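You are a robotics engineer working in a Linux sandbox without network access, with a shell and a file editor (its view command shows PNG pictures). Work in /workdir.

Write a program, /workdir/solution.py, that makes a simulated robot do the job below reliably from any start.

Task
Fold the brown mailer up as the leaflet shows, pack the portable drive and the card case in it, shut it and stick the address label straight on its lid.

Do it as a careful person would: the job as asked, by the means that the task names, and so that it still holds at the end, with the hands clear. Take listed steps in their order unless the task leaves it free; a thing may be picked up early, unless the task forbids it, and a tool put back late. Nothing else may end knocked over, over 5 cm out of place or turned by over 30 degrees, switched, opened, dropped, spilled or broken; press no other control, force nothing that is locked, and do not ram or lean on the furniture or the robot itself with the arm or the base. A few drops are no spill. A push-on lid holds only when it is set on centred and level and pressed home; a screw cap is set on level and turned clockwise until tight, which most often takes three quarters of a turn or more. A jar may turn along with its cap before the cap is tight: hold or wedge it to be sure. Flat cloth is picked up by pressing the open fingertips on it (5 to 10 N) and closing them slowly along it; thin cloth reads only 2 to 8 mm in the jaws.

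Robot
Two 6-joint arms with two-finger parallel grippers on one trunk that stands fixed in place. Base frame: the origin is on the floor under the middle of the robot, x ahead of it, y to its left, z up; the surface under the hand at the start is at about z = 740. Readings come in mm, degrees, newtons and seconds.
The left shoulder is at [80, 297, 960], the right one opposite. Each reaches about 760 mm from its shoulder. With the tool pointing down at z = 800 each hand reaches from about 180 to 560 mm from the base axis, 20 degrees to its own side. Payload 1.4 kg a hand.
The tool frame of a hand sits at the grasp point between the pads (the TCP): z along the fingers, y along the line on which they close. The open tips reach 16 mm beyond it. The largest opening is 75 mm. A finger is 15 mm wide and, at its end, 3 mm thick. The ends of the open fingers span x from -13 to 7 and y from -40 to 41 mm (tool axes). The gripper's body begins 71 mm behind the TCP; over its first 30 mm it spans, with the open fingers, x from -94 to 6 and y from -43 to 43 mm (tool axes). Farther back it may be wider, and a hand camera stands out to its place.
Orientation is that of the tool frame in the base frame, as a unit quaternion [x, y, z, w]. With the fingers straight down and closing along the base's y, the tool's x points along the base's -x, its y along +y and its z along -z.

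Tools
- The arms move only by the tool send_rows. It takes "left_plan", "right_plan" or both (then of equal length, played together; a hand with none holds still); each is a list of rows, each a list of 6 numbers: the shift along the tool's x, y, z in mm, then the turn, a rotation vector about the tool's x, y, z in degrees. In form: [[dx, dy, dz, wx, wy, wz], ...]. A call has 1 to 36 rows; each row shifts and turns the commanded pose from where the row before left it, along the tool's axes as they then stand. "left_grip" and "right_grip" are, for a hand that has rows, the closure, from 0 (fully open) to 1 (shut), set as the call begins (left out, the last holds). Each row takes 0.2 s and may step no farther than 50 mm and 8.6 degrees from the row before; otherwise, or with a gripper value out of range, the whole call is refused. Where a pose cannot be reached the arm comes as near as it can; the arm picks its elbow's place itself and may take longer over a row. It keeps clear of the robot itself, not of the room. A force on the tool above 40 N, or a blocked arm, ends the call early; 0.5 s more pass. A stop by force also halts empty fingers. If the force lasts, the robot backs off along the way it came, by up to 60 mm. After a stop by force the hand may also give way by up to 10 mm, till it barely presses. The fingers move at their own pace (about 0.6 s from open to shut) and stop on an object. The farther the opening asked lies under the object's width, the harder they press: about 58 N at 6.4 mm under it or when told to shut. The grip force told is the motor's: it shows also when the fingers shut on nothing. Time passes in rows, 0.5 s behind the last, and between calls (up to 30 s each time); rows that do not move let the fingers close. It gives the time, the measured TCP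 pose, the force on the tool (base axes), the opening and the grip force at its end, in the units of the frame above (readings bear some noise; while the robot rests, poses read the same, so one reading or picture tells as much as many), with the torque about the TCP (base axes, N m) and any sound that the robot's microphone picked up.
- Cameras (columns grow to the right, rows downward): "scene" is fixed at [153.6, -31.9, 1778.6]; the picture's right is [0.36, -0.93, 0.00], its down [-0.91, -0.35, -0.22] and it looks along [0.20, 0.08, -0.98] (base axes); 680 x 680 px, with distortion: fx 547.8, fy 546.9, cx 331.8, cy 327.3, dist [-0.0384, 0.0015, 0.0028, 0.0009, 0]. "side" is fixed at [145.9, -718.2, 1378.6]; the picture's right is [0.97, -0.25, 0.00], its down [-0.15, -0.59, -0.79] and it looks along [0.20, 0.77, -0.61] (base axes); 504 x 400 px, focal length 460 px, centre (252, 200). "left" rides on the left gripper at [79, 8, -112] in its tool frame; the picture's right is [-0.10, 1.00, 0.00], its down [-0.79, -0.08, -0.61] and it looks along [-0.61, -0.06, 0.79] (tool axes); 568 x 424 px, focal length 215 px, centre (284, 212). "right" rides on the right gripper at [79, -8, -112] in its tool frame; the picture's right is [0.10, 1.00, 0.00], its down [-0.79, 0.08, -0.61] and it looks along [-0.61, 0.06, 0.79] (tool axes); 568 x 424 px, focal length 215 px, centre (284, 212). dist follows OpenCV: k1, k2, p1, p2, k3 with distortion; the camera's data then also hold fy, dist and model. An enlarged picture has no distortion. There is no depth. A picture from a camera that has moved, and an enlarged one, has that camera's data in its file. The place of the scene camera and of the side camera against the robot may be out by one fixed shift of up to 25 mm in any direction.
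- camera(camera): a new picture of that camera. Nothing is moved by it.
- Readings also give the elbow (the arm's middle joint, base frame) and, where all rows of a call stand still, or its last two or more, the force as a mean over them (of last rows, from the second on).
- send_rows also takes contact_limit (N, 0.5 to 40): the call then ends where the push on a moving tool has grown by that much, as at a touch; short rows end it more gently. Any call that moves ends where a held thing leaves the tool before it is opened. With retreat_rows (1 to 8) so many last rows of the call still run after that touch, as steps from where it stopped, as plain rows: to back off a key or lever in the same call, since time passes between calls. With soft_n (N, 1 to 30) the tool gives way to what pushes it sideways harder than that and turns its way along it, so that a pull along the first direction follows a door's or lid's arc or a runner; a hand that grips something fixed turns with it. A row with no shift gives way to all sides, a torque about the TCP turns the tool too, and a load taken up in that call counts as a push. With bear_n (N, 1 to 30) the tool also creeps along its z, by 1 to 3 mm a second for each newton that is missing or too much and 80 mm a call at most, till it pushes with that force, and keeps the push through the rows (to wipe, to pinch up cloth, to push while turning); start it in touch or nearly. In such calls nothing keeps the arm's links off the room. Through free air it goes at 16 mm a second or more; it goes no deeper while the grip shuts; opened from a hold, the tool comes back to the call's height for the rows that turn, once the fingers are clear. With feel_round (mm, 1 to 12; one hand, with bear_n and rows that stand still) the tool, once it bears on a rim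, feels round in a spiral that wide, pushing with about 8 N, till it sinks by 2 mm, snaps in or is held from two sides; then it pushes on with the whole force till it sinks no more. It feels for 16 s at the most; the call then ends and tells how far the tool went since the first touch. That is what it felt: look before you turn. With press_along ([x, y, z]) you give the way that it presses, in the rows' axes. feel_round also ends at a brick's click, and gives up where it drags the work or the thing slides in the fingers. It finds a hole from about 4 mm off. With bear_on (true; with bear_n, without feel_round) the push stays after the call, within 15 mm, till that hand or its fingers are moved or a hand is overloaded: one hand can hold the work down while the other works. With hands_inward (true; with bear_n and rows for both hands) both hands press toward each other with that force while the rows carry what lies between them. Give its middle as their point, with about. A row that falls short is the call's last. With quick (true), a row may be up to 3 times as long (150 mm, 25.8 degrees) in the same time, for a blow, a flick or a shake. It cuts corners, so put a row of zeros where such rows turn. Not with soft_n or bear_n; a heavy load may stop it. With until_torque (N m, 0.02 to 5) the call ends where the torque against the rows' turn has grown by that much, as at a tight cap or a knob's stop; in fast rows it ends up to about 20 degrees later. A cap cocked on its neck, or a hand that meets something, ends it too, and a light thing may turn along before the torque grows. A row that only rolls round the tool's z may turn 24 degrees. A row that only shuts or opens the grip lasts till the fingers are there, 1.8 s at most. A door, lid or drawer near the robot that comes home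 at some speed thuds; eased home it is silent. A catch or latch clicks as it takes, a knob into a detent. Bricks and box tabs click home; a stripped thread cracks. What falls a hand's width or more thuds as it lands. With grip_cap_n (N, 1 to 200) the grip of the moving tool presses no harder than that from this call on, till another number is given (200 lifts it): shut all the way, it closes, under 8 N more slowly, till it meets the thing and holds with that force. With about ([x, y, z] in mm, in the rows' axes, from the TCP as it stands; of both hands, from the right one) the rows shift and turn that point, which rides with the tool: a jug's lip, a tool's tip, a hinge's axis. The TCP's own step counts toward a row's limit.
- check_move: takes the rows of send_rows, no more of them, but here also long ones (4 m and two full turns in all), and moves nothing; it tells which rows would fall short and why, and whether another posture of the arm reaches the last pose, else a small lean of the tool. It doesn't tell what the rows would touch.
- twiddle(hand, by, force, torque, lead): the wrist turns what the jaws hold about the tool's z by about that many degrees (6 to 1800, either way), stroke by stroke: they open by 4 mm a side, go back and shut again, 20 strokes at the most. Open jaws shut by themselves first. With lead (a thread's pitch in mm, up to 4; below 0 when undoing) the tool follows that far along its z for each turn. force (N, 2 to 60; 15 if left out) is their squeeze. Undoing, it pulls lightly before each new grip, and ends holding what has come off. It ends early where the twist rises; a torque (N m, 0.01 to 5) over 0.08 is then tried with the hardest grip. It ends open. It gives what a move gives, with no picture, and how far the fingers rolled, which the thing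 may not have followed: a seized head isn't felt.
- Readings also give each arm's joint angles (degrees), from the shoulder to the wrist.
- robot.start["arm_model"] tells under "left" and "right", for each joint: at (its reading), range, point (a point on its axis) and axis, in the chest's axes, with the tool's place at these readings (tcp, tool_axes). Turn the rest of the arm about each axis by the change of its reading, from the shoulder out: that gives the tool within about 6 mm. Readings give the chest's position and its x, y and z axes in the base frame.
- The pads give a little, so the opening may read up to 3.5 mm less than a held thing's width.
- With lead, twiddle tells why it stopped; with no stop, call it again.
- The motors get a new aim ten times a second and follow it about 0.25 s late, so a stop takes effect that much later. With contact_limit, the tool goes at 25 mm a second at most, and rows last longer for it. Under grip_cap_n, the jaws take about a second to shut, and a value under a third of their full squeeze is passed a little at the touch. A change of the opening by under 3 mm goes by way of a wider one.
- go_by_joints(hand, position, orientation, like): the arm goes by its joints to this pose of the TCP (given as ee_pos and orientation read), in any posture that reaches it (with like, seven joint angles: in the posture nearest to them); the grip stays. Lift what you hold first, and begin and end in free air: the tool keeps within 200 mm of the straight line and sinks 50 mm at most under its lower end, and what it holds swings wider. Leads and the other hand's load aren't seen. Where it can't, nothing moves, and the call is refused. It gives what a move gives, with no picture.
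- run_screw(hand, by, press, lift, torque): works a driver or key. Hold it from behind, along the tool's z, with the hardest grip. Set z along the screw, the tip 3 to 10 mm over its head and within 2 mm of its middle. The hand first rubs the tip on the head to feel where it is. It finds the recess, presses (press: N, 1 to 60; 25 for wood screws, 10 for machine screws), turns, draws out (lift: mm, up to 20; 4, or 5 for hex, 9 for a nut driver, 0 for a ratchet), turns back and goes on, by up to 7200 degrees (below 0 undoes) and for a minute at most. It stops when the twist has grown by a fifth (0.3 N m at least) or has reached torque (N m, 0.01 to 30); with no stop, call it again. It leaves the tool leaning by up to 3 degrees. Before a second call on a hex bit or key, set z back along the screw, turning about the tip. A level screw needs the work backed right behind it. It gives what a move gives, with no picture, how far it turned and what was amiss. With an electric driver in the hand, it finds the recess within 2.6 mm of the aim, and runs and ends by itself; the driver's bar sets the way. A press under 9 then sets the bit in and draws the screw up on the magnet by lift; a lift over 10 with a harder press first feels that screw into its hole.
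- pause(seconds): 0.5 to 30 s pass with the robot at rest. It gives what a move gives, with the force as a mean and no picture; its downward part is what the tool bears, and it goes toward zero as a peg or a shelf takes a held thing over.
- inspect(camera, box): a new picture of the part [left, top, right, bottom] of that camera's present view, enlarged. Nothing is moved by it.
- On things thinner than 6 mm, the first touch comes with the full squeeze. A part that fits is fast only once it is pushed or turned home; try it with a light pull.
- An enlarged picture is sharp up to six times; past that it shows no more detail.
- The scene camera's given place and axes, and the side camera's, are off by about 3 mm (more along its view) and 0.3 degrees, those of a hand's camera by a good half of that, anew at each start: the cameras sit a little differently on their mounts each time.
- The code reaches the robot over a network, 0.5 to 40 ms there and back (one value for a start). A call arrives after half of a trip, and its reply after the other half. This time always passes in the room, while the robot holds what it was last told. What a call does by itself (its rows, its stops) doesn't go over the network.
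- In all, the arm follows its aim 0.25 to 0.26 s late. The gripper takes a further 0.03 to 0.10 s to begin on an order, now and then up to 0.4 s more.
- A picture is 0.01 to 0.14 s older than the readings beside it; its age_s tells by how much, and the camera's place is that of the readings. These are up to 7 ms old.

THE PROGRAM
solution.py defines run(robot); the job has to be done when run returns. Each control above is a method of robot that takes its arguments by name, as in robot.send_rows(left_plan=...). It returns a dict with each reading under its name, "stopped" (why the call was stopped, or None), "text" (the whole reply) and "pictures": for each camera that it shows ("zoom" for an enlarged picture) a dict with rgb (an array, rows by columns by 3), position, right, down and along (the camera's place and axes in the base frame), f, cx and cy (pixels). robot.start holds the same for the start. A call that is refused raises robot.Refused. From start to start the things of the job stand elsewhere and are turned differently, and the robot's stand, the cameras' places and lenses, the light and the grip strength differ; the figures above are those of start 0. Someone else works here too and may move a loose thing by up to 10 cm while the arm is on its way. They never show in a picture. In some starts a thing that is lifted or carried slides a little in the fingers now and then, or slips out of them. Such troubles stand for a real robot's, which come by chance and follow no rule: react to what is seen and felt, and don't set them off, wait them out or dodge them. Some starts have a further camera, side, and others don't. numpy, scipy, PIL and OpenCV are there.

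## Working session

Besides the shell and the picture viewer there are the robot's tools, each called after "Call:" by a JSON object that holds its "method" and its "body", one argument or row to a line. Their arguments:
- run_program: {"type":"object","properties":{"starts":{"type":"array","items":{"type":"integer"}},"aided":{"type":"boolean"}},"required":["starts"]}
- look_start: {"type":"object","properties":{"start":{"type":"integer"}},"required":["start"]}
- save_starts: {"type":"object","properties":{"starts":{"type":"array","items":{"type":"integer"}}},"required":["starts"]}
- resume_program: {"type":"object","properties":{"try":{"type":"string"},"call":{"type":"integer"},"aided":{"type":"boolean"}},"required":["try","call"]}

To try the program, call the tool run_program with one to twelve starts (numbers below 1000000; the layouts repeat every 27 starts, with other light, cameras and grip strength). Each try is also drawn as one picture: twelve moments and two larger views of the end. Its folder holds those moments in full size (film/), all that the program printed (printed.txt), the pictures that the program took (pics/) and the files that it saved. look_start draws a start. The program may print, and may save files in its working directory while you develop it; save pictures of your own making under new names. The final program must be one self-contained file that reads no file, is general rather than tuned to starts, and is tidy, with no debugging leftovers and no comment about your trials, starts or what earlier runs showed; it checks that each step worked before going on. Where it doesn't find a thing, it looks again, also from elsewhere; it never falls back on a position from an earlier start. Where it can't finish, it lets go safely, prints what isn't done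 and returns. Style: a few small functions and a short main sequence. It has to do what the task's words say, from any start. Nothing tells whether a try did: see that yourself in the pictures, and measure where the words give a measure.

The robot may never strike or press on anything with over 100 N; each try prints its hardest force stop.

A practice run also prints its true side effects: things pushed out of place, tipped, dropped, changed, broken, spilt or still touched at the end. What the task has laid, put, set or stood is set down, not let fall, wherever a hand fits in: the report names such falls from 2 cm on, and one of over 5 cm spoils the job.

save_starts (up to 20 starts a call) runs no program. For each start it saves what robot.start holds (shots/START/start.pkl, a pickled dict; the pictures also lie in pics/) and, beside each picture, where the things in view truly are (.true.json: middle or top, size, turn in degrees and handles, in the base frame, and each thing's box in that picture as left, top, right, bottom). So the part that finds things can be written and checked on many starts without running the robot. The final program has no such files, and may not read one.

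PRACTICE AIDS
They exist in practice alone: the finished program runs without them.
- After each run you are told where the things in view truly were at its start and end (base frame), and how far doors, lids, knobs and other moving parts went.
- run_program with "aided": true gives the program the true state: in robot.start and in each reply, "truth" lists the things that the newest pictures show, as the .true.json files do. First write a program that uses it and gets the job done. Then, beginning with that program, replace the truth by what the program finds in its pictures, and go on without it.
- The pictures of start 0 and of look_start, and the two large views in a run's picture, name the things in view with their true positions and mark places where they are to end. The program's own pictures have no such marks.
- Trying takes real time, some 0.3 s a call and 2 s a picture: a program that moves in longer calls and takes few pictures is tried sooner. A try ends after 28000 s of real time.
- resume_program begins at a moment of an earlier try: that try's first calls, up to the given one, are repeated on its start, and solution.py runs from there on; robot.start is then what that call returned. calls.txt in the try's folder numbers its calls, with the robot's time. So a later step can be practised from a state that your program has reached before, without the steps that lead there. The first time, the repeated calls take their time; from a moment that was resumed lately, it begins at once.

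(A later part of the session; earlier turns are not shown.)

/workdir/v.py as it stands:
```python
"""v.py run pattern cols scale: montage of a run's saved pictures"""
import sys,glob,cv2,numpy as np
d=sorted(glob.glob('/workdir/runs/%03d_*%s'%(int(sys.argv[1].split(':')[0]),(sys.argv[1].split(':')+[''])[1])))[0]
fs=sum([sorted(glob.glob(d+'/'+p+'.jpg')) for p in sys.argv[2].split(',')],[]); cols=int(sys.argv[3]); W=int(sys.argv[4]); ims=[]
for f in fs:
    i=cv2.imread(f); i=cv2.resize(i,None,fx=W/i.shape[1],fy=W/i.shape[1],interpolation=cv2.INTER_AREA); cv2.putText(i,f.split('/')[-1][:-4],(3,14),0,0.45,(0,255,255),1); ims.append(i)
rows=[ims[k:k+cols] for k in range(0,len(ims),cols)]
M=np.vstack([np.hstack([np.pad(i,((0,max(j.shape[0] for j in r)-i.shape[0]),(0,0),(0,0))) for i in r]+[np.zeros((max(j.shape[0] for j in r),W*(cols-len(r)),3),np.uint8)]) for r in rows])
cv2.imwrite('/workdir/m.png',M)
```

View /workdir/runs/079_start10/film.png

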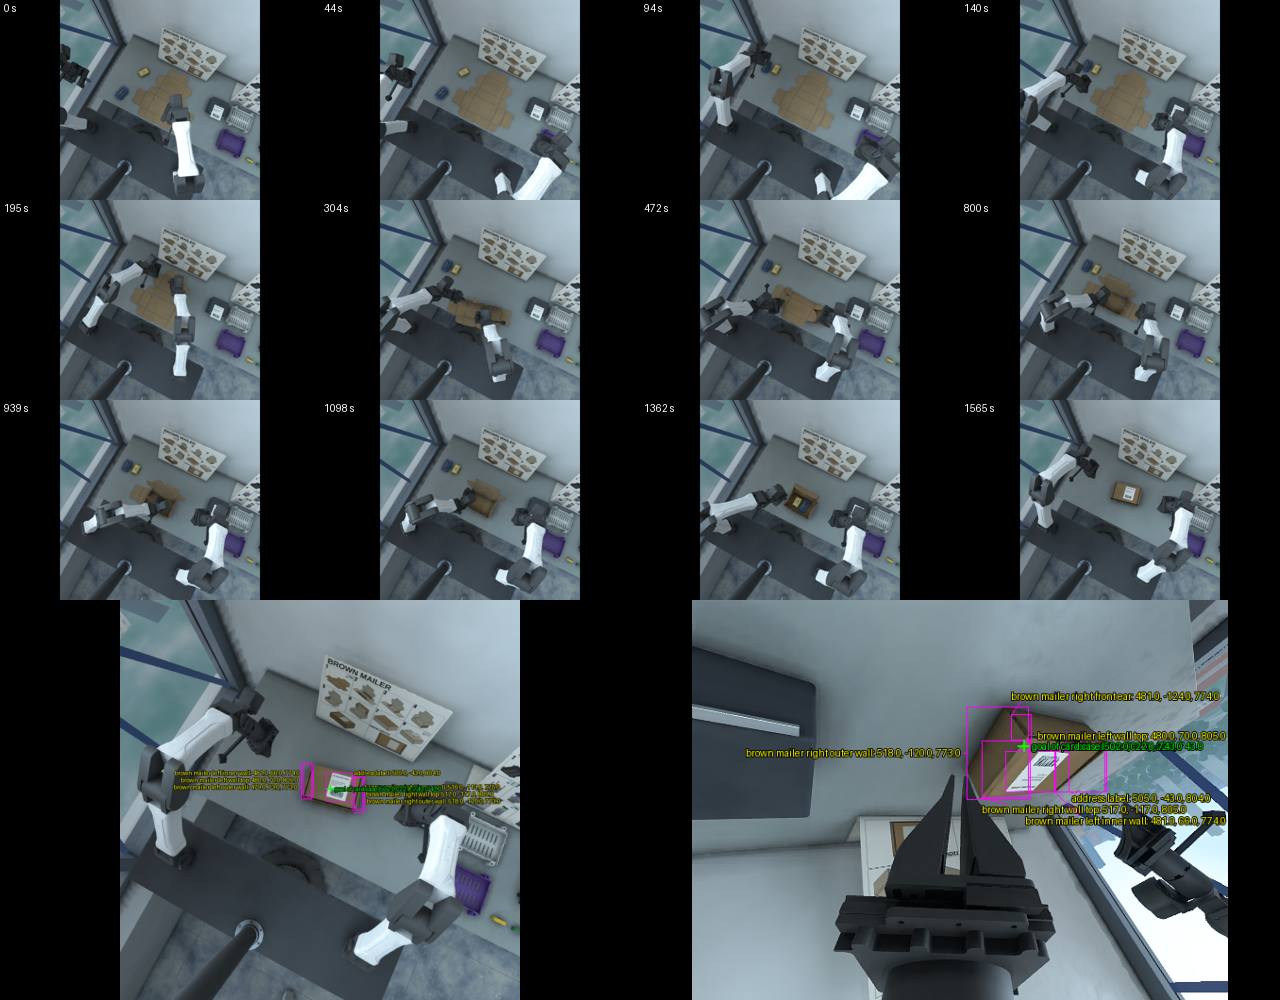

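```bash
cd /workdir; ls runs/079_start10/ | grep -E "^r10(7|8)"; python3 v.py 79:10 'r1077*,r1078*,r1079*,r1080*,r1081*' 3 500
```

```text
r1077_1.jpg
r1078_-1.jpg
r1079_scene.jpg
r1080_-1.jpg
r1081_scene.jpg
```

View /workdir/m.png

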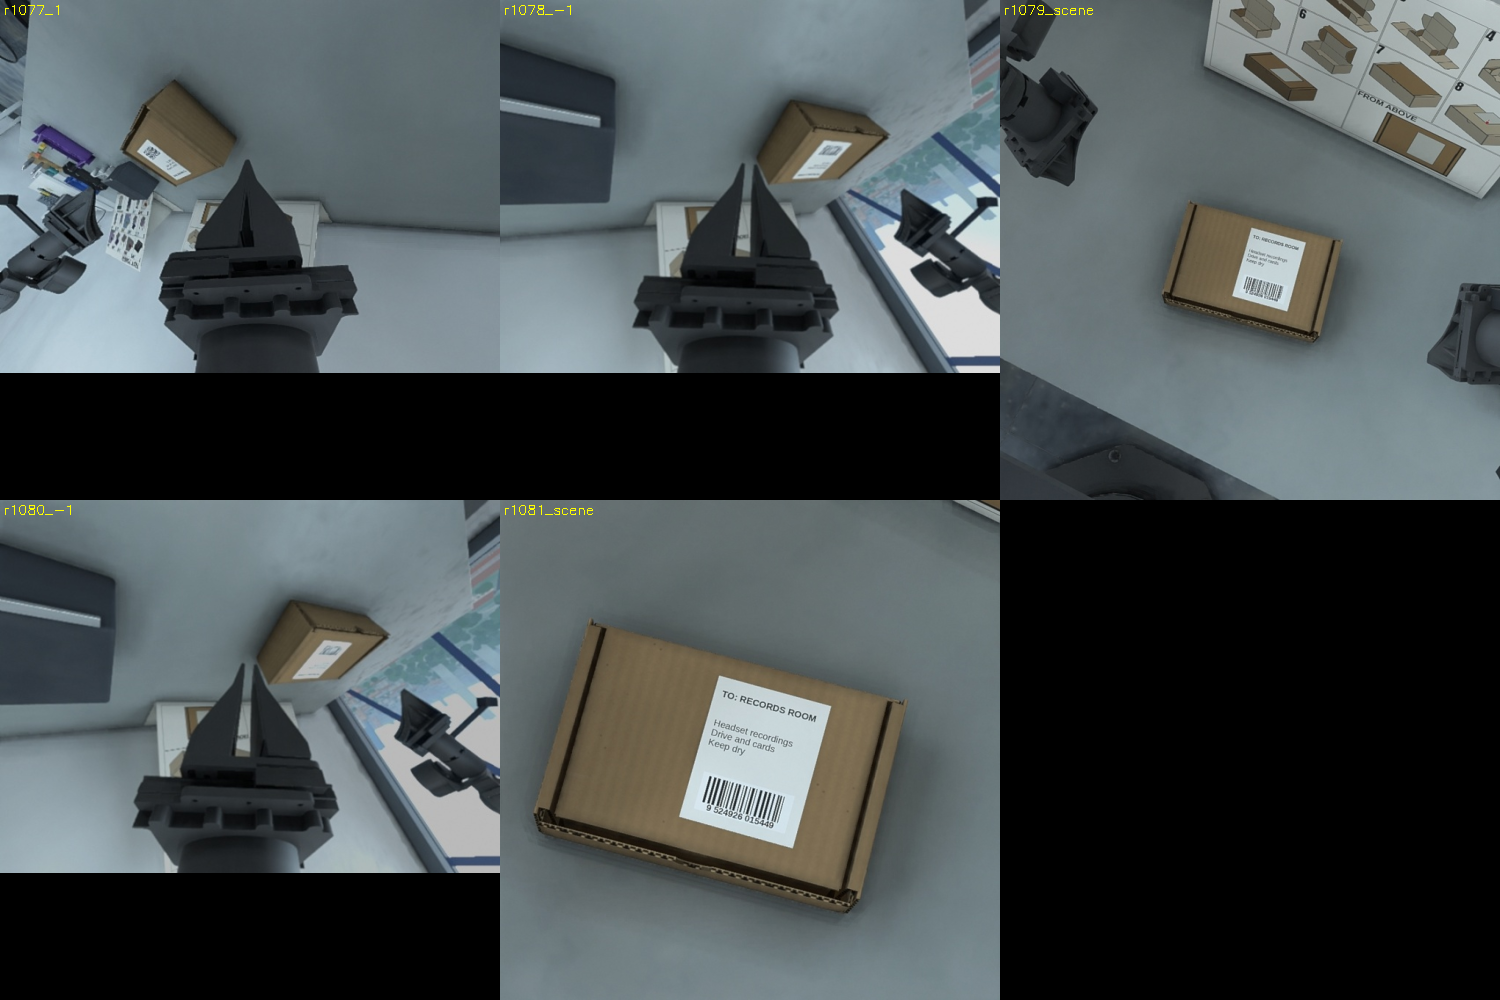

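```bash
cd /workdir
grep -v "survey/calibrate" runs/079_start0/log.txt | cut -c1-200
```

```text
== 0 finding the things 0 t=0 real 0 cpu 0
2 mailer 1 0.74 [254.  44. -24.] true ([272.0, 53.0, 741.0], -111.0)
34 leaflet 1 0.76 [637. -28.   0.] true []
36 drive 1 0.88 [405.3 316.   84. ] true ([406.0, 312.0, 749.0], -96.0)
38 card case 1 0.80 [207.9 291.3  37. ] true ([206.0, 290.0, 748.0], -143.0)
40 label -1 0.89 [ 449.3 -300.   -22. ] true ([452.0, -295.0, 815.0], -113.0)
== 1 making room 40 t=48 real 53 cpu 9
40 drive goal 25.00 [580. 282.   0.] true ([406.0, 312.0, 749.0], -96.0)
42 drive 1 0.72 [407.3 311.4  84. ] true ([414.0, 311.0, 749.0], -96.0)
45 gripped l at 48 301 15 106 5 -30 lag -15 -12 -11 F 1 -1 20 w 0.1
>> set_aside: the jaws missed the drive
46 stuck  box 274 53 -21 err 2 -0 0  
50 card case goal 29.00 [570. 282.   0.] true ([206.0, 290.0, 748.0], -143.0)
52 card case 1 0.94 [204.6 289.4  38. ] true ([206.0, 290.0, 748.0], -143.0)
55 gripped l at -150 197 6 59 13 21 lag 1 -1 -0 F 0 1 -0 w 45.4
  TXT 56 set_aside/carry stopped in row 10 (left hand): the held thing left the tool; the commanded pose is now the measured one
>> set_aside: stopped in row 10 (left hand): the held thing left the tool; the commanded pose is now the measured one
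57 stuck  box 274 53 -21 err 2 -0 0  
60 drive goal 25.00 [580. 282.   0.] true ([453.0, 312.0, 749.0], -97.0)
62 drive 1 0.71 [452.  312.1  84. ] true ([453.0, 312.0, 749.0], -97.0)
64 drive 1 0.76 [453.4 312.8  84. ] true ([453.0, 312.0, 749.0], -97.0)
67 gripped l at 76 306 6 105 7 -27 lag -0 1 -1 F -0 0 -0 w 53.4
75 set l at 205 323 3 21 -26 -10 lag -0 0 -0 F -2 -0 1 w 62.4
78 drive 1 0.68 [578.7 283.3   0. ] true ([579.0, 280.0, 749.0], 180.0)
78 card case goal 28.70 [570. 362.   0.] true ([255.0, 291.0, 748.0], -170.0)
80 card case 1 0.91 [253.3 290.1  11. ] true ([255.0, 291.0, 748.0], -170.0)
82 card case 1 0.92 [253.3 290.8  10. ] true ([255.0, 291.0, 748.0], -170.0)
85 gripped l at -105 215 7 31 11 6 lag 0 0 -1 F 0 -0 -0 w 45.4
93 set l at -24 245 5 21 12 4 lag 1 0 -1 F -0 1 0 w 54.4
96 card case 1 0.57 [342.7 290.7   1. ] true ([342.0, 289.0, 751.0], 179.0)
96 card case goal 28.70 [570. 362.   0.] true ([342.0, 289.0, 751.0], 179.0)
98 card case 1 0.57 [342.7 290.7   0. ] true ([342.0, 289.0, 751.0], 179.0)
101 gripped l at -20 247 6 21 -26 -10 lag -0 0 -0 F 0 1 -1 w 45.6
111 set l at 169 397 2 21 -27 -11 lag -2 -3 -4 F -1 -0 1 w 53.5
114 card case 1 0.70 [573.4 364.6   0. ] true ([574.0, 362.0, 748.0], 179.0)
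118 look clear_bench q0.94 box 274 53 -21 err 2 -0 0  
== 2 raising the front and back walls 118 t=148 real 130 cpu 13
136 towed 1 l at 97 143 1 -91 -3 17 lag -19 8 -5 F 3 -1 6 w 0.3
136 towed r at 95 142 5 -89 3 14 lag 16 -7 -2 F -3 2 6 w 0.0
145 towed 8 l at 95 139 1 -88 4 11 lag 18 -14 -3 F -1 1 8 w 0.3
145 towed r at 95 140 1 -91 -3 16 lag -15 4 -5 F 3 1 9 w 0.0
154 look lift_wing/bring q0.97 box 292 3 -13 err 2 0 0  
171 towed 0 l at 90 135 1 -91 -3 17 lag -16 8 -4 F 3 -2 6 w 0.3
171 towed r at 61 148 5 -89 2 14 lag 12 -4 -3 F -4 2 10 w 0.0
178 towed 6 l at 74 142 -0 -89 3 10 lag 16 -21 -4 F -4 6 10 w 0.3
178 towed r at 78 140 4 -91 -3 18 lag -17 11 -6 F 2 -2 8 w 0.0
187 look lift_wing/bring q0.99 box 311 -14 -5 err 2 -0 0  
204 towed 0 l at 64 139 1 -91 -2 16 lag -9 4 -4 F 2 -1 5 w 0.3
204 towed r at 52 142 5 -89 0 15 lag 2 1 -3 F -1 1 8 w 0.0
209 towed 4 l at 56 143 0 -90 1 13 lag 6 -7 -4 F -4 2 10 w 0.3
209 towed r at 59 139 4 -89 3 18 lag 15 9 -4 F -3 -4 10 w 0.0
218 look lift_wing/bring q0.98 box 322 -21 -0 err 1 1 -0  
228 look lift_wing/hold_down q0.98 box 325 -20 -0 err 1 -0 -0  
238   touched short 1.7 -6.9 0.1 F -3 1 6 other -1 1 17
239   at edge short 3.9 5.1 -0.6 F -1 10 12 other 1 3 16
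240   0 short 3.1 5.4 -1.3 F -3 10 6 other -0 4 17
241   2 short 2.8 5.3 0.1 F -1 8 3 other -1 5 18
242   4 short 2.6 5.2 1.4 F 1 7 -0 other -2 5 19
243   7 short 2.5 5.3 1.7 F -1 8 -0 other -2 5 19
244   12 short 2.5 5.2 2.1 F -0 9 -0 other -3 4 18
245   20 short 2.8 4.3 2.3 F -1 9 0 other -1 5 18
246   30 short 2.6 3.1 3.1 F -1 10 1 other -1 4 18
247   40 short 4.2 29.6 -4.9 F 1 -0 -1 other -1 5 18
255 look raise_walls/tip_front q0.98 box 325 -20 -0 err 1 -0 -0  
265 look lift_wing/hold_down q0.98 box 328 -19 0 err 2 -0 0 wL=7 
274   touched short 1.0 -6.4 0.0 F -3 2 5 other -1 0 19
275   at edge short 3.6 6.3 -0.5 F -2 9 8 other -2 5 18
276   0 short 2.4 6.4 -1.1 F -2 8 2 other -1 5 19
277   2 short 2.4 6.4 0.3 F 2 7 2 other -2 5 19
278   4 short 2.3 6.3 1.6 F 1 8 -0 other -1 5 18
279   7 short 2.0 7.2 0.1 F 1 7 1 other -1 4 17
280   12 short 2.1 7.2 0.8 F -1 8 1 other -1 4 18
281   20 short 2.0 7.4 1.2 F -1 9 0 other -1 4 17
282   30 short 2.4 12.0 -0.9 F -1 6 3 other -1 5 18
283   40 short 2.2 15.7 -1.9 F -2 6 2 other 1 5 16
291 look raise_walls/tip_front q0.98 box 328 -19 0 err 2 -0 0  
299 look tip_front/hold_down q0.98 box 328 -19 0 err 2 -0 0  
302   at wing F[1, 14] w[30.2, 0.0]  box 328 -19 0 err 2 -0 0 wL=32 
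303 pinched l at 203 97 15 10 -25 48 lag -0 -3 0 F -2 0 -0 w 2.6
304   10 0 push 1.0 out 0.0 short -0.9 -0.1 0.3 F 2 -1 -3 other 1 -0 15
305   22 0 push 1.1 out -0.1 short -1.3 -0.6 1.8 F 2 -2 -4 other -1 -1 18
306   35 0 push 1.3 out -0.5 short -0.9 -0.2 1.5 F 1 -1 -3 other -1 -0 20
307   48 0 push 1.5 out -1.1 short -1.2 0.3 0.9 F 4 -0 -2 other -1 -0 18
308   60 0 push 1.7 out -1.3 short -2.8 -0.0 0.5 F 2 -0 -2 other 0 -1 17
309   tipped F[-2, 16] w[2.5, 0.0]  box 328 -19 0 err 30 -0 0 TILT57 front=57 back=4 
320 look raise_walls q0.97 box 324 -22 4 err 2 -0 0  
328 look lift_back/hold_down q0.95 box 324 -22 4 err 2 -0 0 front=27 back=-0 
331   at wing F[0, 23] w[29.5, 0.0]  box 324 -22 4 err 1 -0 0  
332 pinched l at 203 97 14 11 -25 48 lag 0 -2 1 F -1 1 0 w 3.1
333   0 16 push 0.5 out 0.0 short -1.9 -1.7 2.6 F 0 -1 -3 other -2 2 25
334   0 32 push 1.4 out -0.6 short -1.8 -1.9 3.4 F 2 -1 -2 other -3 1 24
335   0 49 push 2.4 out -1.0 short -2.3 -1.9 2.0 F 3 -0 -4 other -2 1 22
336   0 65 push 3.4 out -1.6 short -3.2 -2.5 1.1 F 3 4 -0 other -1 1 23
337   0 82 push 4.3 out -1.8 short -3.5 -1.8 -0.5 F 5 7 6 other -3 1 23
338   0 98 push 5.3 out -0.4 short 1.7 -1.8 -1.4 F 2 8 8 other -1 1 23
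339   0 98 push 5.1 out 1.6 short 3.3 -1.7 -1.5 F 1 6 4 other -2 3 23
340   up F[3, 23] w[2.9, 0.0]  box 324 -22 4 err 1 -0 0 wL=-2 back=97 
350 look raise_walls q0.91 box 325 -22 4 err 2 1 0 wL=16 
368 towed 0 l at -4 138 2 -90 -0 16 lag -0 7 -4 F -1 -2 1 w 0.0
368 towed r at -3 151 5 -90 -1 12 lag -1 -9 -2 F -3 4 9 w 0.0
372 towed 3 l at -4 143 0 -88 4 12 lag 20 -13 -4 F -4 3 8 w 0.0
372 towed r at 0 137 4 -89 2 16 lag 9 6 -5 F -1 -2 9 w 0.0
381 look set_front/bring q0.88 box 396 27 1 err 1 0 -0  
400 towed 0 l at -3 135 1 -90 -0 16 lag -2 8 -4 F 1 -3 4 w 0.0
400 towed r at -1 144 4 -90 -0 15 lag -4 -1 -4 F -1 2 7 w 0.0
405 towed 4 l at -3 142 1 -88 4 15 lag 19 -2 -6 F -5 2 9 w 0.0
405 towed r at -1 140 4 -88 4 12 lag 19 -12 -4 F -5 3 9 w 0.0
414 look set_front/bring q0.89 box 405 32 1 err 1 0 1  
423 look set_front/hold_down q0.86 box 405 32 0 err 1 0 0 back=45 
426   over F[12, 19] w[0.0, 0.0]  box 405 32 0 err -2 -2 1 front=140 feL=-10 feR=-10 
435 look raise_walls q0.89 box 408 34 -1 err 1 0 -0 feL=-1 feR=-1 
444 look set_front/hold_down q0.84 box 408 34 -1 err 1 0 -0 front=85(seen 80) 
447   over F[15, 20] w[0.0, 0.0]  box 408 34 -1 err 1 0 -0 front=144 feL=-18 feR=-18 
456 look raise_walls q0.83 box 408 34 -1 err 1 0 1 feR=-13(seen -9) feL=-13(seen -8) 
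465 look set_front/hold_down q0.84 box 409 34 -1 err 2 0 1 front=87(seen 80) 
468   over F[9, 19] w[0.0, 0.0]  box 409 34 -1 err 2 0 1 front=146 feL=-25 feR=-25 
477 look raise_walls q0.82 box 409 34 -1 err 2 0 1 feR=-13(seen -9) feL=-13(seen -8) 
486 look set_front/hold_down q0.83 box 409 35 -1 err 2 1 1 front=88(seen 81) lid=-0(seen 3) 
489   over F[8, 20] w[0.0, 0.0]  box 409 35 -1 err 2 1 1 front=145 feL=-23 feR=-23 
498 look raise_walls q0.81 box 409 35 -2 err 1 1 0 feL=-13(seen -8) feR=-13(seen -9) 
507 look set_back/hold_down q0.83 box 409 35 -2 err 1 1 0 feL=-13(seen -7) 
510   at wing F[0, 14] w[41.7, 74.9]  box 409 35 -2 err 1 1 0  
511 pinched l at 155 100 101 -27 -24 62 lag 1 2 -4 F -2 0 -0 w 2.8
512   0 60 push 0.7 out 0.0 short -2.1 3.5 -6.7 F -2 -0 2 other 2 -0 15
513   0 75 push 1.2 out -0.3 short -2.1 4.0 -7.6 F -1 0 1 other 2 -0 15
514   0 89 push 1.9 out -0.7 short -1.3 2.2 -5.8 F 1 5 3 other 2 0 14
515   0 104 push 2.7 out -0.1 short 0.2 0.9 -4.7 F 4 3 3 other 1 1 14
516   0 119 push 3.5 out -0.0 short 1.8 -0.2 -2.1 F 1 4 8 other 1 -0 14
517   0 133 push 4.1 out 1.7 short 4.0 -0.5 -1.1 F 2 3 2 other 1 -1 15
518   0 148 push 4.5 out 1.3 short -0.9 0.0 -5.0 F -2 6 9 other 2 -0 15
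519   0 148 push 5.1 out 2.8 short 0.5 -0.0 -4.5 F -1 3 4 other 2 -1 14
520   over F[4, 13] w[2.8, 74.8]  box 409 35 -2 err 1 2 0 wL=-27 beR=-7 beL=-7 lid=10 
530 look raise_walls q0.84 box 410 33 -2 err 1 0 0 wL=2 feL=-13(seen -8) beR=-1 
540 look set_front/hold_down q0.85 box 412 35 -1 err 1 0 -0 back=82 front=88(seen 80) lid=1 
543   over F[0, 24] w[0.0, 0.0]  box 412 35 -1 err 1 0 -0  
552 look raise_walls q0.88 box 411 35 -2 err 1 1 0  
561 look set_front/hold_down q0.82 box 413 35 -1 err 1 -1 -0 front=74 
564   over F[0, 25] w[0.0, 0.0]  box 413 35 -1 err 1 -1 -0  
573 look raise_walls q0.88 box 412 36 -1 err 1 0 -0  
581 look set_front/hold_down q0.82 box 413 36 -1 err 1 -1 0  
584   over F[0, 24] w[0.0, 0.0]  box 413 36 -1 err 1 -1 0  
593 look raise_walls q0.89 box 413 38 -0 err 1 0 1  
602 look set_front/hold_down q0.84 box 415 39 -0 err 1 -0 -0  
605   over F[0, 24] w[0.0, 0.0]  box 415 39 -0 err 1 -0 -0  
614 look raise_walls q0.89 box 415 40 -0 err 1 1 -0  
615 end  box 415 40 -0 err 1 1 -0  
>> Not done: raising the front and back walls a crease of the mailer, front, springs back call 615 real 1343
```

```bash
cd /workdir; grep -v "survey/calibrate" runs/079_start7/log.txt | cut -c1-200
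```

```text
== 0 finding the things 0 t=0 real 0 cpu 0
2 mailer 1 0.22 [342. -48.  33.] true ([273.0, -30.0, 741.0], -56.0)
3 mailer -1 0.73 [258.  -28.   34.5] true ([273.0, -30.0, 741.0], -56.0)
35 leaflet 1 0.84 [580. -73.   0.] true ([638.0, -78.0, 889.0], -90.0)
37 drive 1 0.89 [294.7 258.7 -35. ] true ([301.0, 253.0, 749.0], -35.0)
39 card case 1 0.78 [454.  336.7 -53. ] true ([461.0, 330.0, 748.0], -52.0)
41 label -1 0.88 [ 413.3 -412.7  -15. ] true ([419.0, -412.0, 815.0], -104.0)
== 1 making room 41 t=49 real 55 cpu 10
41 card case goal 30.41 [570. 267.   0.] true ([461.0, 330.0, 748.0], -52.0)
43 card case 1 0.72 [452.7 334.7 -52. ] true ([461.0, 330.0, 748.0], -52.0)
48 gripped l at 357 199 1 -85 -2 28 lag -1 -0 2 F -0 1 1 w 45.5
57 set l at 415 77 -1 -33 -23 16 lag 1 1 -3 F -3 1 6 w 54.3
60 card case 1 0.62 [568.  269.7   0. ] true ([578.0, 265.0, 748.0], -1.0)
60 drive goal 17.30 [570. 337.   0.] true ([301.0, 253.0, 749.0], -35.0)
62 drive 1 0.80 [292.7 255.3 -35. ] true ([301.0, 253.0, 749.0], -35.0)
67 gripped l at 179 221 2 -68 -6 14 lag 1 0 -1 F 1 0 10 w 53.8
  TXT 70 set_aside/carry stopped in row 1 (left hand): the held thing left the tool; the commanded pose is now the measured one
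72 set l at 458 137 15 -33 -13 8 lag -3 1 -3 F -2 1 4 w 61.6
75 drive 1 0.60 [567.4 306.3   0. ] true ([576.0, 301.0, 749.0], 0.0)
77 drive 1 0.60 [566.8 304.9   0. ] true ([576.0, 301.0, 749.0], 0.0)
77 card case goal 22.00 [580. 227.   0.] true ([579.0, 249.0, 748.0], 0.0)
79 card case 1 0.61 [569.4 255.7   0. ] true ([579.0, 249.0, 748.0], 0.0)
84 gripped l at 428 66 15 -33 -28 16 lag -17 4 -12 F -1 2 10 w 0.1
>> set_aside: the jaws missed the card case
85 stuck  box 268 -30 34 err -5 -0 -0  
89 drive goal 23.00 [570. 337.   0.] true ([594.0, 290.0, 749.0], 2.0)
91 drive 1 0.61 [568.9 292.9  -1. ] true ([578.0, 291.0, 749.0], -1.0)
96 gripped l at 436 90 10 -34 -20 18 lag 11 8 3 F -2 2 12 w 53.2
  TXT 99 set_aside/carry stopped in row 2 (left hand): the force on the tool passed its limit at 40 N (the readings are from after the stop); the commanded pose is now the measured one
100 set l at 448 137 -1 -33 -22 15 lag 7 0 6 F -2 -2 7 w 68.0
103 drive 1 0.56 [560.1 335.    0. ] true ([568.0, 329.0, 749.0], -1.0)
107 look clear_bench q0.95 box 268 -30 34 err -5 -0 -0  
== 2 raising the front and back walls 107 t=127 real 114 cpu 13
  TXT 110 drag/plant stopped in row 1 (left hand): the force on the tool passed its limit at 41 N (the readings are from after the stop); the commanded pose is now the measured one
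>> drag: stopped in row 1 (left hand): the force on the tool passed its limit at 41 N (the readings are from after the stop); the commanded pose is now the measured one
111 stuck  box 268 -30 34 err -5 -0 -0  
119 look lift_wing/bring q0.95 box 268 -30 34 err -5 -0 -0  
  F 132 drag/tow [-7  0 36] [2 3 3]
134 towed 2 l at 111 136 1 -90 -2 15 lag -6 2 2 F 2 -1 4 w 0.2
134 towed r at 100 142 -1 -91 -3 16 lag -18 3 -4 F 2 1 10 w 0.0
148 towed 13 l at 95 146 -1 -89 2 13 lag 11 -7 -0 F -4 2 11 w 0.2
148 towed r at 100 138 -0 -93 -4 22 lag -26 27 -7 F 3 -7 7 w 0.0
157 look lift_wing/bring q0.96 box 270 -32 12 err -5 -0 0  
172 towed 0 l at 84 152 0 -88 2 13 lag 12 -8 -5 F -4 3 28 w 0.2
172 towed r at 110 132 3 -92 -3 17 lag -15 10 -4 F 4 -2 3 w 0.0
186 towed 13 l at 100 140 2 -89 -1 10 lag -1 -19 2 F 3 3 7 w 0.2
186 towed r at 101 140 1 -88 2 7 lag 14 -31 -4 F -0 8 12 w 0.0
195 look lift_wing/bring q0.97 box 283 -33 7 err -5 -0 1  
209 towed 0 l at 101 144 0 -89 -1 15 lag -6 0 -5 F -1 2 26 w 0.2
209 towed r at 111 136 3 -91 -4 16 lag -15 6 -4 F 4 -1 2 w 0.0
214 towed 4 l at 96 144 2 -89 0 9 lag 7 -22 1 F -2 5 7 w 0.2
214 towed r at 98 140 3 -91 -3 17 lag -14 12 -5 F 2 -2 8 w 0.0
223 look lift_wing/bring q0.97 box 273 -31 3 err -6 -0 1  
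234 look lift_wing/hold_down q0.98 box 277 -29 3 err -5 -0 -0  
239   touched short 1.1 -7.6 0.1 F -1 2 8 other -2 1 20
240   at edge short 2.5 -2.6 2.1 F -5 13 26 other 1 3 13
241   0 short 1.7 -2.7 1.3 F -5 13 22 other 0 4 16
242   2 short 1.4 -2.3 2.6 F -4 13 19 other -1 5 16
243   4 short 1.3 -2.4 4.2 F -3 13 16 other -1 4 17
244   7 short 0.8 5.9 4.3 F 1 8 5 other 1 4 16
245   12 short 0.7 5.3 7.3 F -1 9 -1 other -1 5 18
246   20 short 0.5 3.9 8.0 F 1 9 -1 other -1 4 18
247   30 short 0.8 2.1 8.2 F -1 9 -0 other 1 3 18
248   40 short 0.7 -0.4 9.4 F 0 10 1 other 0 4 16
249   50 short 0.8 -1.8 8.5 F -0 10 4 other 1 4 15
257 look raise_walls/tip_front q0.98 box 277 -29 3 err -5 -0 1 wL=12 
267 look lift_wing/hold_down q0.98 box 279 -28 3 err -5 -0 -0  
272   touched short 3.6 -6.2 0.1 F -4 2 7 other -4 2 21
273   at edge short 5.6 -0.6 1.9 F -6 14 22 other 0 5 15
274   0 short 4.2 -0.6 1.5 F -6 14 22 other -0 4 15
275   2 short 4.2 -0.5 3.1 F -3 13 19 other -1 4 17
276   4 short 4.1 -0.8 4.5 F -4 12 17 other -2 4 18
277   7 short 3.0 7.8 4.8 F -3 9 1 other -1 4 15
278   12 short 2.5 7.2 7.0 F -1 7 -0 other 0 4 17
279   20 short 3.1 7.4 6.7 F 1 8 1 other -0 4 17
280   30 short 2.8 7.3 6.3 F -0 9 2 other -0 4 17
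281   40 short 2.0 17.1 3.4 F 0 4 -2 other -1 5 18
289 look raise_walls/tip_front q0.97 box 279 -28 3 err -5 -0 -0 wL=25 
298 look tip_front/hold_down q0.97 box 279 -28 3 err -5 -0 -0  
  TXT 300 tip_front/pinch_wing stopped in row 5 (left hand): the force on the tool passed its limit at 40 N (the readings are from after the stop); the commanded pose is now the measured one
>> tip_front: stopped in row 5 (left hand): the force on the tool passed its limit at 40 N (the readings are from after the stop); the commanded pose is now the measured one
301 stuck  box 279 -28 3 err -5 -0 -0  
309 look raise_walls q0.97 box 280 -28 3 err -5 -0 -0  
324 towed 0 l at 103 141 1 -90 -2 15 lag -8 3 -7 F 1 1 20 w 0.0
324 towed r at 113 138 3 -91 -3 16 lag -18 5 -4 F 4 -1 4 w 0.4
328 towed 3 l at 96 142 2 -90 -4 11 lag -15 -14 -5 F 2 6 12 w 0.0
328 towed r at 100 142 2 -91 -3 17 lag -17 8 -5 F 1 -2 9 w 0.4
337 look tip_front/bring q0.96 box 273 -30 2 err -5 -0 1  
346 look tip_front/hold_down q0.94 box 273 -30 2 err -5 -0 1  
349   at wing F[1, 21] w[29.7, 0.4]  box 273 -30 2 err -5 -0 1  
350 pinched l at 202 96 14 11 -25 49 lag 3 -2 0 F -2 0 -0 w 2.6
351   10 0 push 1.0 out 0.0 short -0.7 0.9 1.7 F -1 -0 -1 other 1 -1 22
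352   22 0 push 1.2 out -0.7 short -1.7 -0.3 2.4 F 0 -2 -4 other 0 -1 22
353   35 0 push 1.6 out -1.5 short -0.9 -1.1 0.2 F 3 -2 -2 other 0 -1 22
354   48 0 push 1.7 out -1.6 short -4.0 -0.2 1.7 F 3 2 -3 other 1 -1 22
355   60 0 push 2.1 out -2.0 short -5.6 0.1 0.4 F 4 2 0 other 1 -1 21
356   tipped F[0, 21] w[2.7, 0.4]  box 273 -30 2 err 22 -0 -0 TILT55 wL=32 front=55 back=5 
367 look raise_walls q0.92 box 255 -24 12 err -5 -1 -0 wL=25 
376 look lift_back/hold_down q0.92 box 255 -24 12 err -5 -1 -0 front=25 back=-0 
  TXT 378 lift_back/pinch_wing stopped in row 6 (left hand): the force on the tool passed its limit at 40 N (the readings are from after the stop); the commanded pose is now the measured one
>> lift_back: stopped in row 6 (left hand): the force on the tool passed its limit at 40 N (the readings are from after the stop); the commanded pose is now the measured one
379 stuck  box 255 -24 12 err -5 -1 -0  
380 end  box 255 -24 12 err -5 -1 -0  
>> Not done: raising the front and back walls dev: too many failures call 380 real 533
```

```bash
cd /workdir; python3 v.py 79:0 'o0442*,o0443*,o0444*,o0433*,o0434*,o0435*' 3 620
```

```text
(no output)
```

View /workdir/m.png

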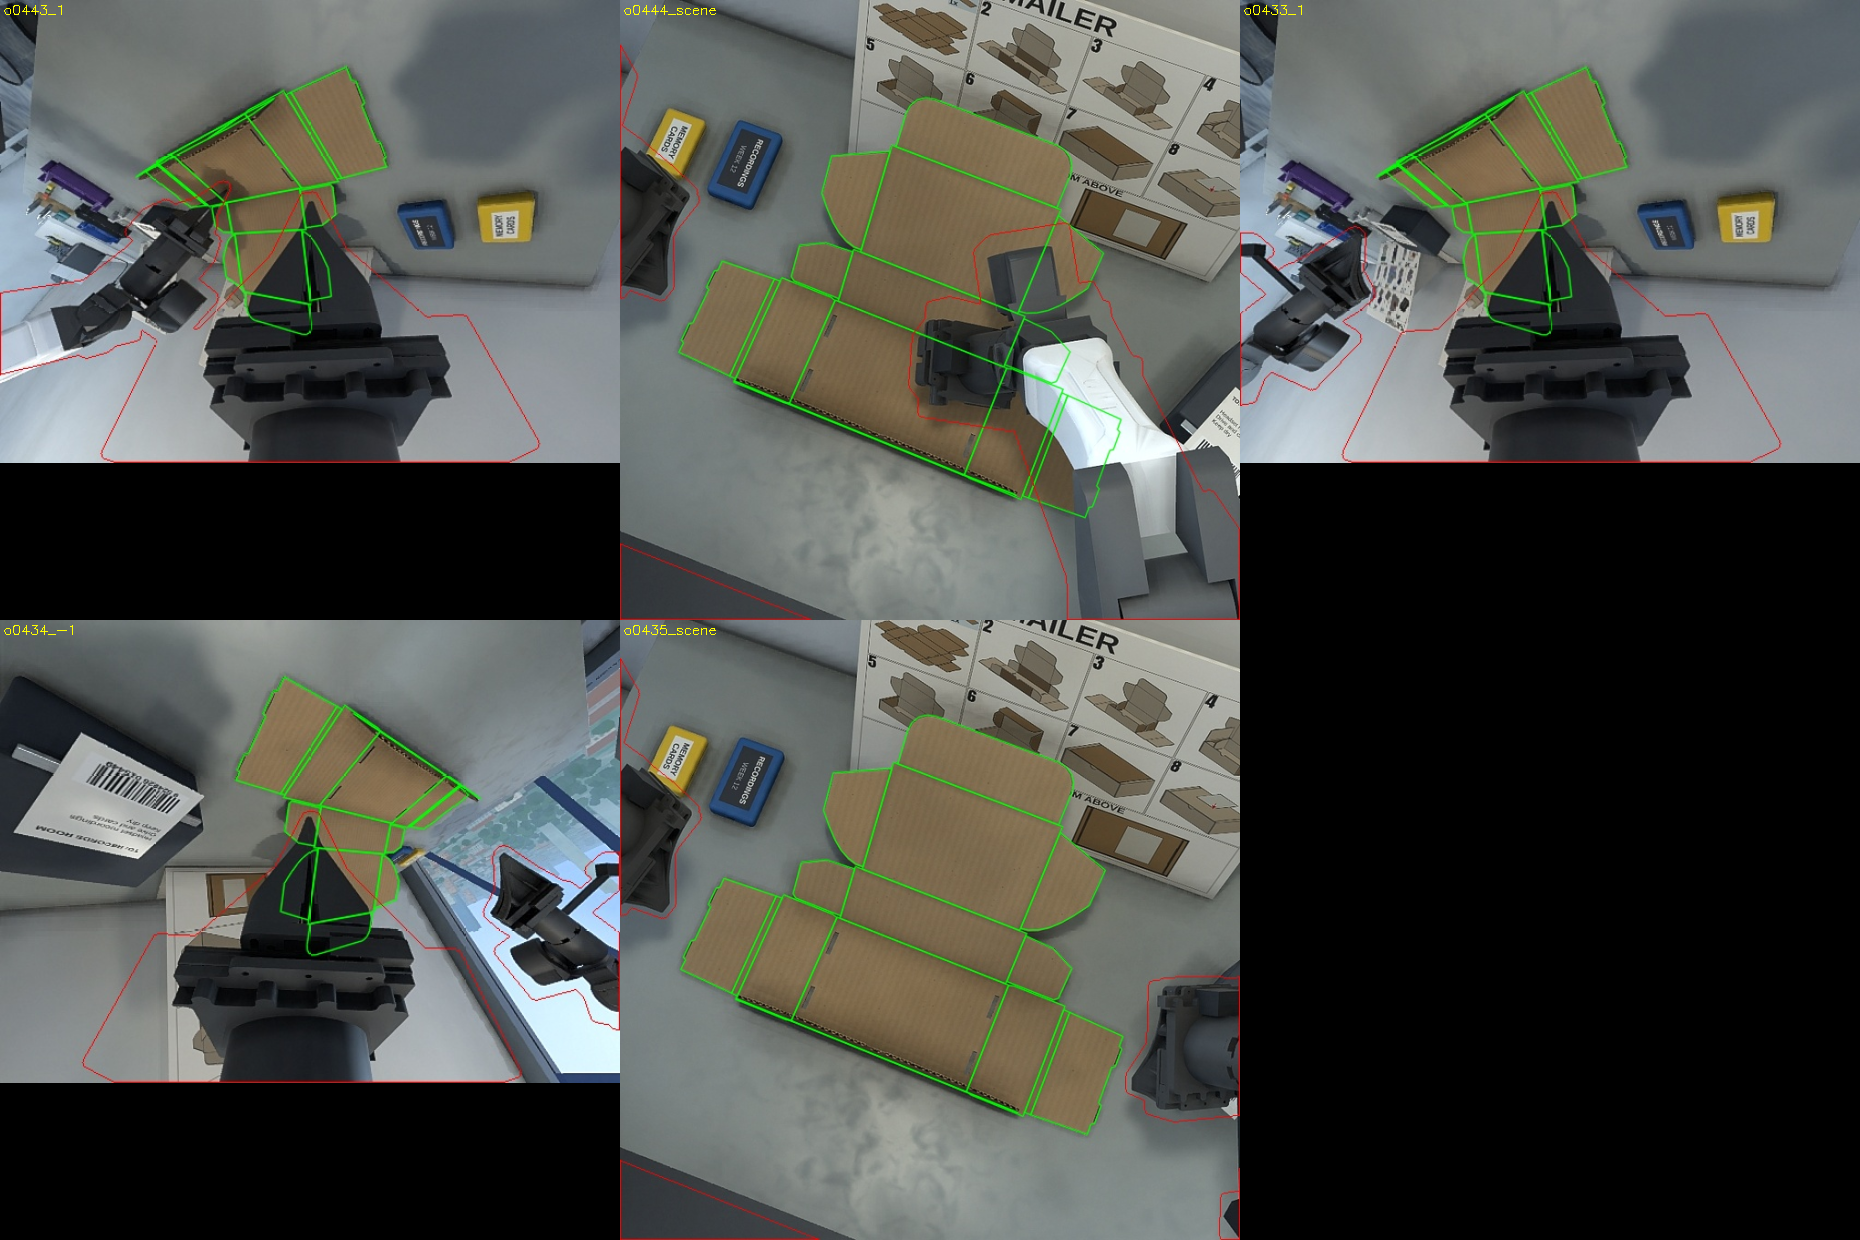

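```bash
cd /workdir; python3 v.py 79:7 'r0111*,r0301*,r0379*,r0085*,r0083*,r0349*' 3 620; sed -n 105,112p runs/079_start7/calls.txt | cut -c1-300; sed -n 297,302p runs/079_start7/calls.txt | cut -c1-300
```

```text
105 126.8 s camera
106 126.8 s camera
107 126.9 s inspect
108 130.1 s send_rows
109 131.0 s send_rows
110 131.9 s send_rows
111 131.9 s inspect
112 133.5 s send_rows
297 332.2 s camera
298 332.2 s inspect
299 335.4 s send_rows
300 336.8 s send_rows
301 336.8 s inspect
302 338.2 s send_rows
```

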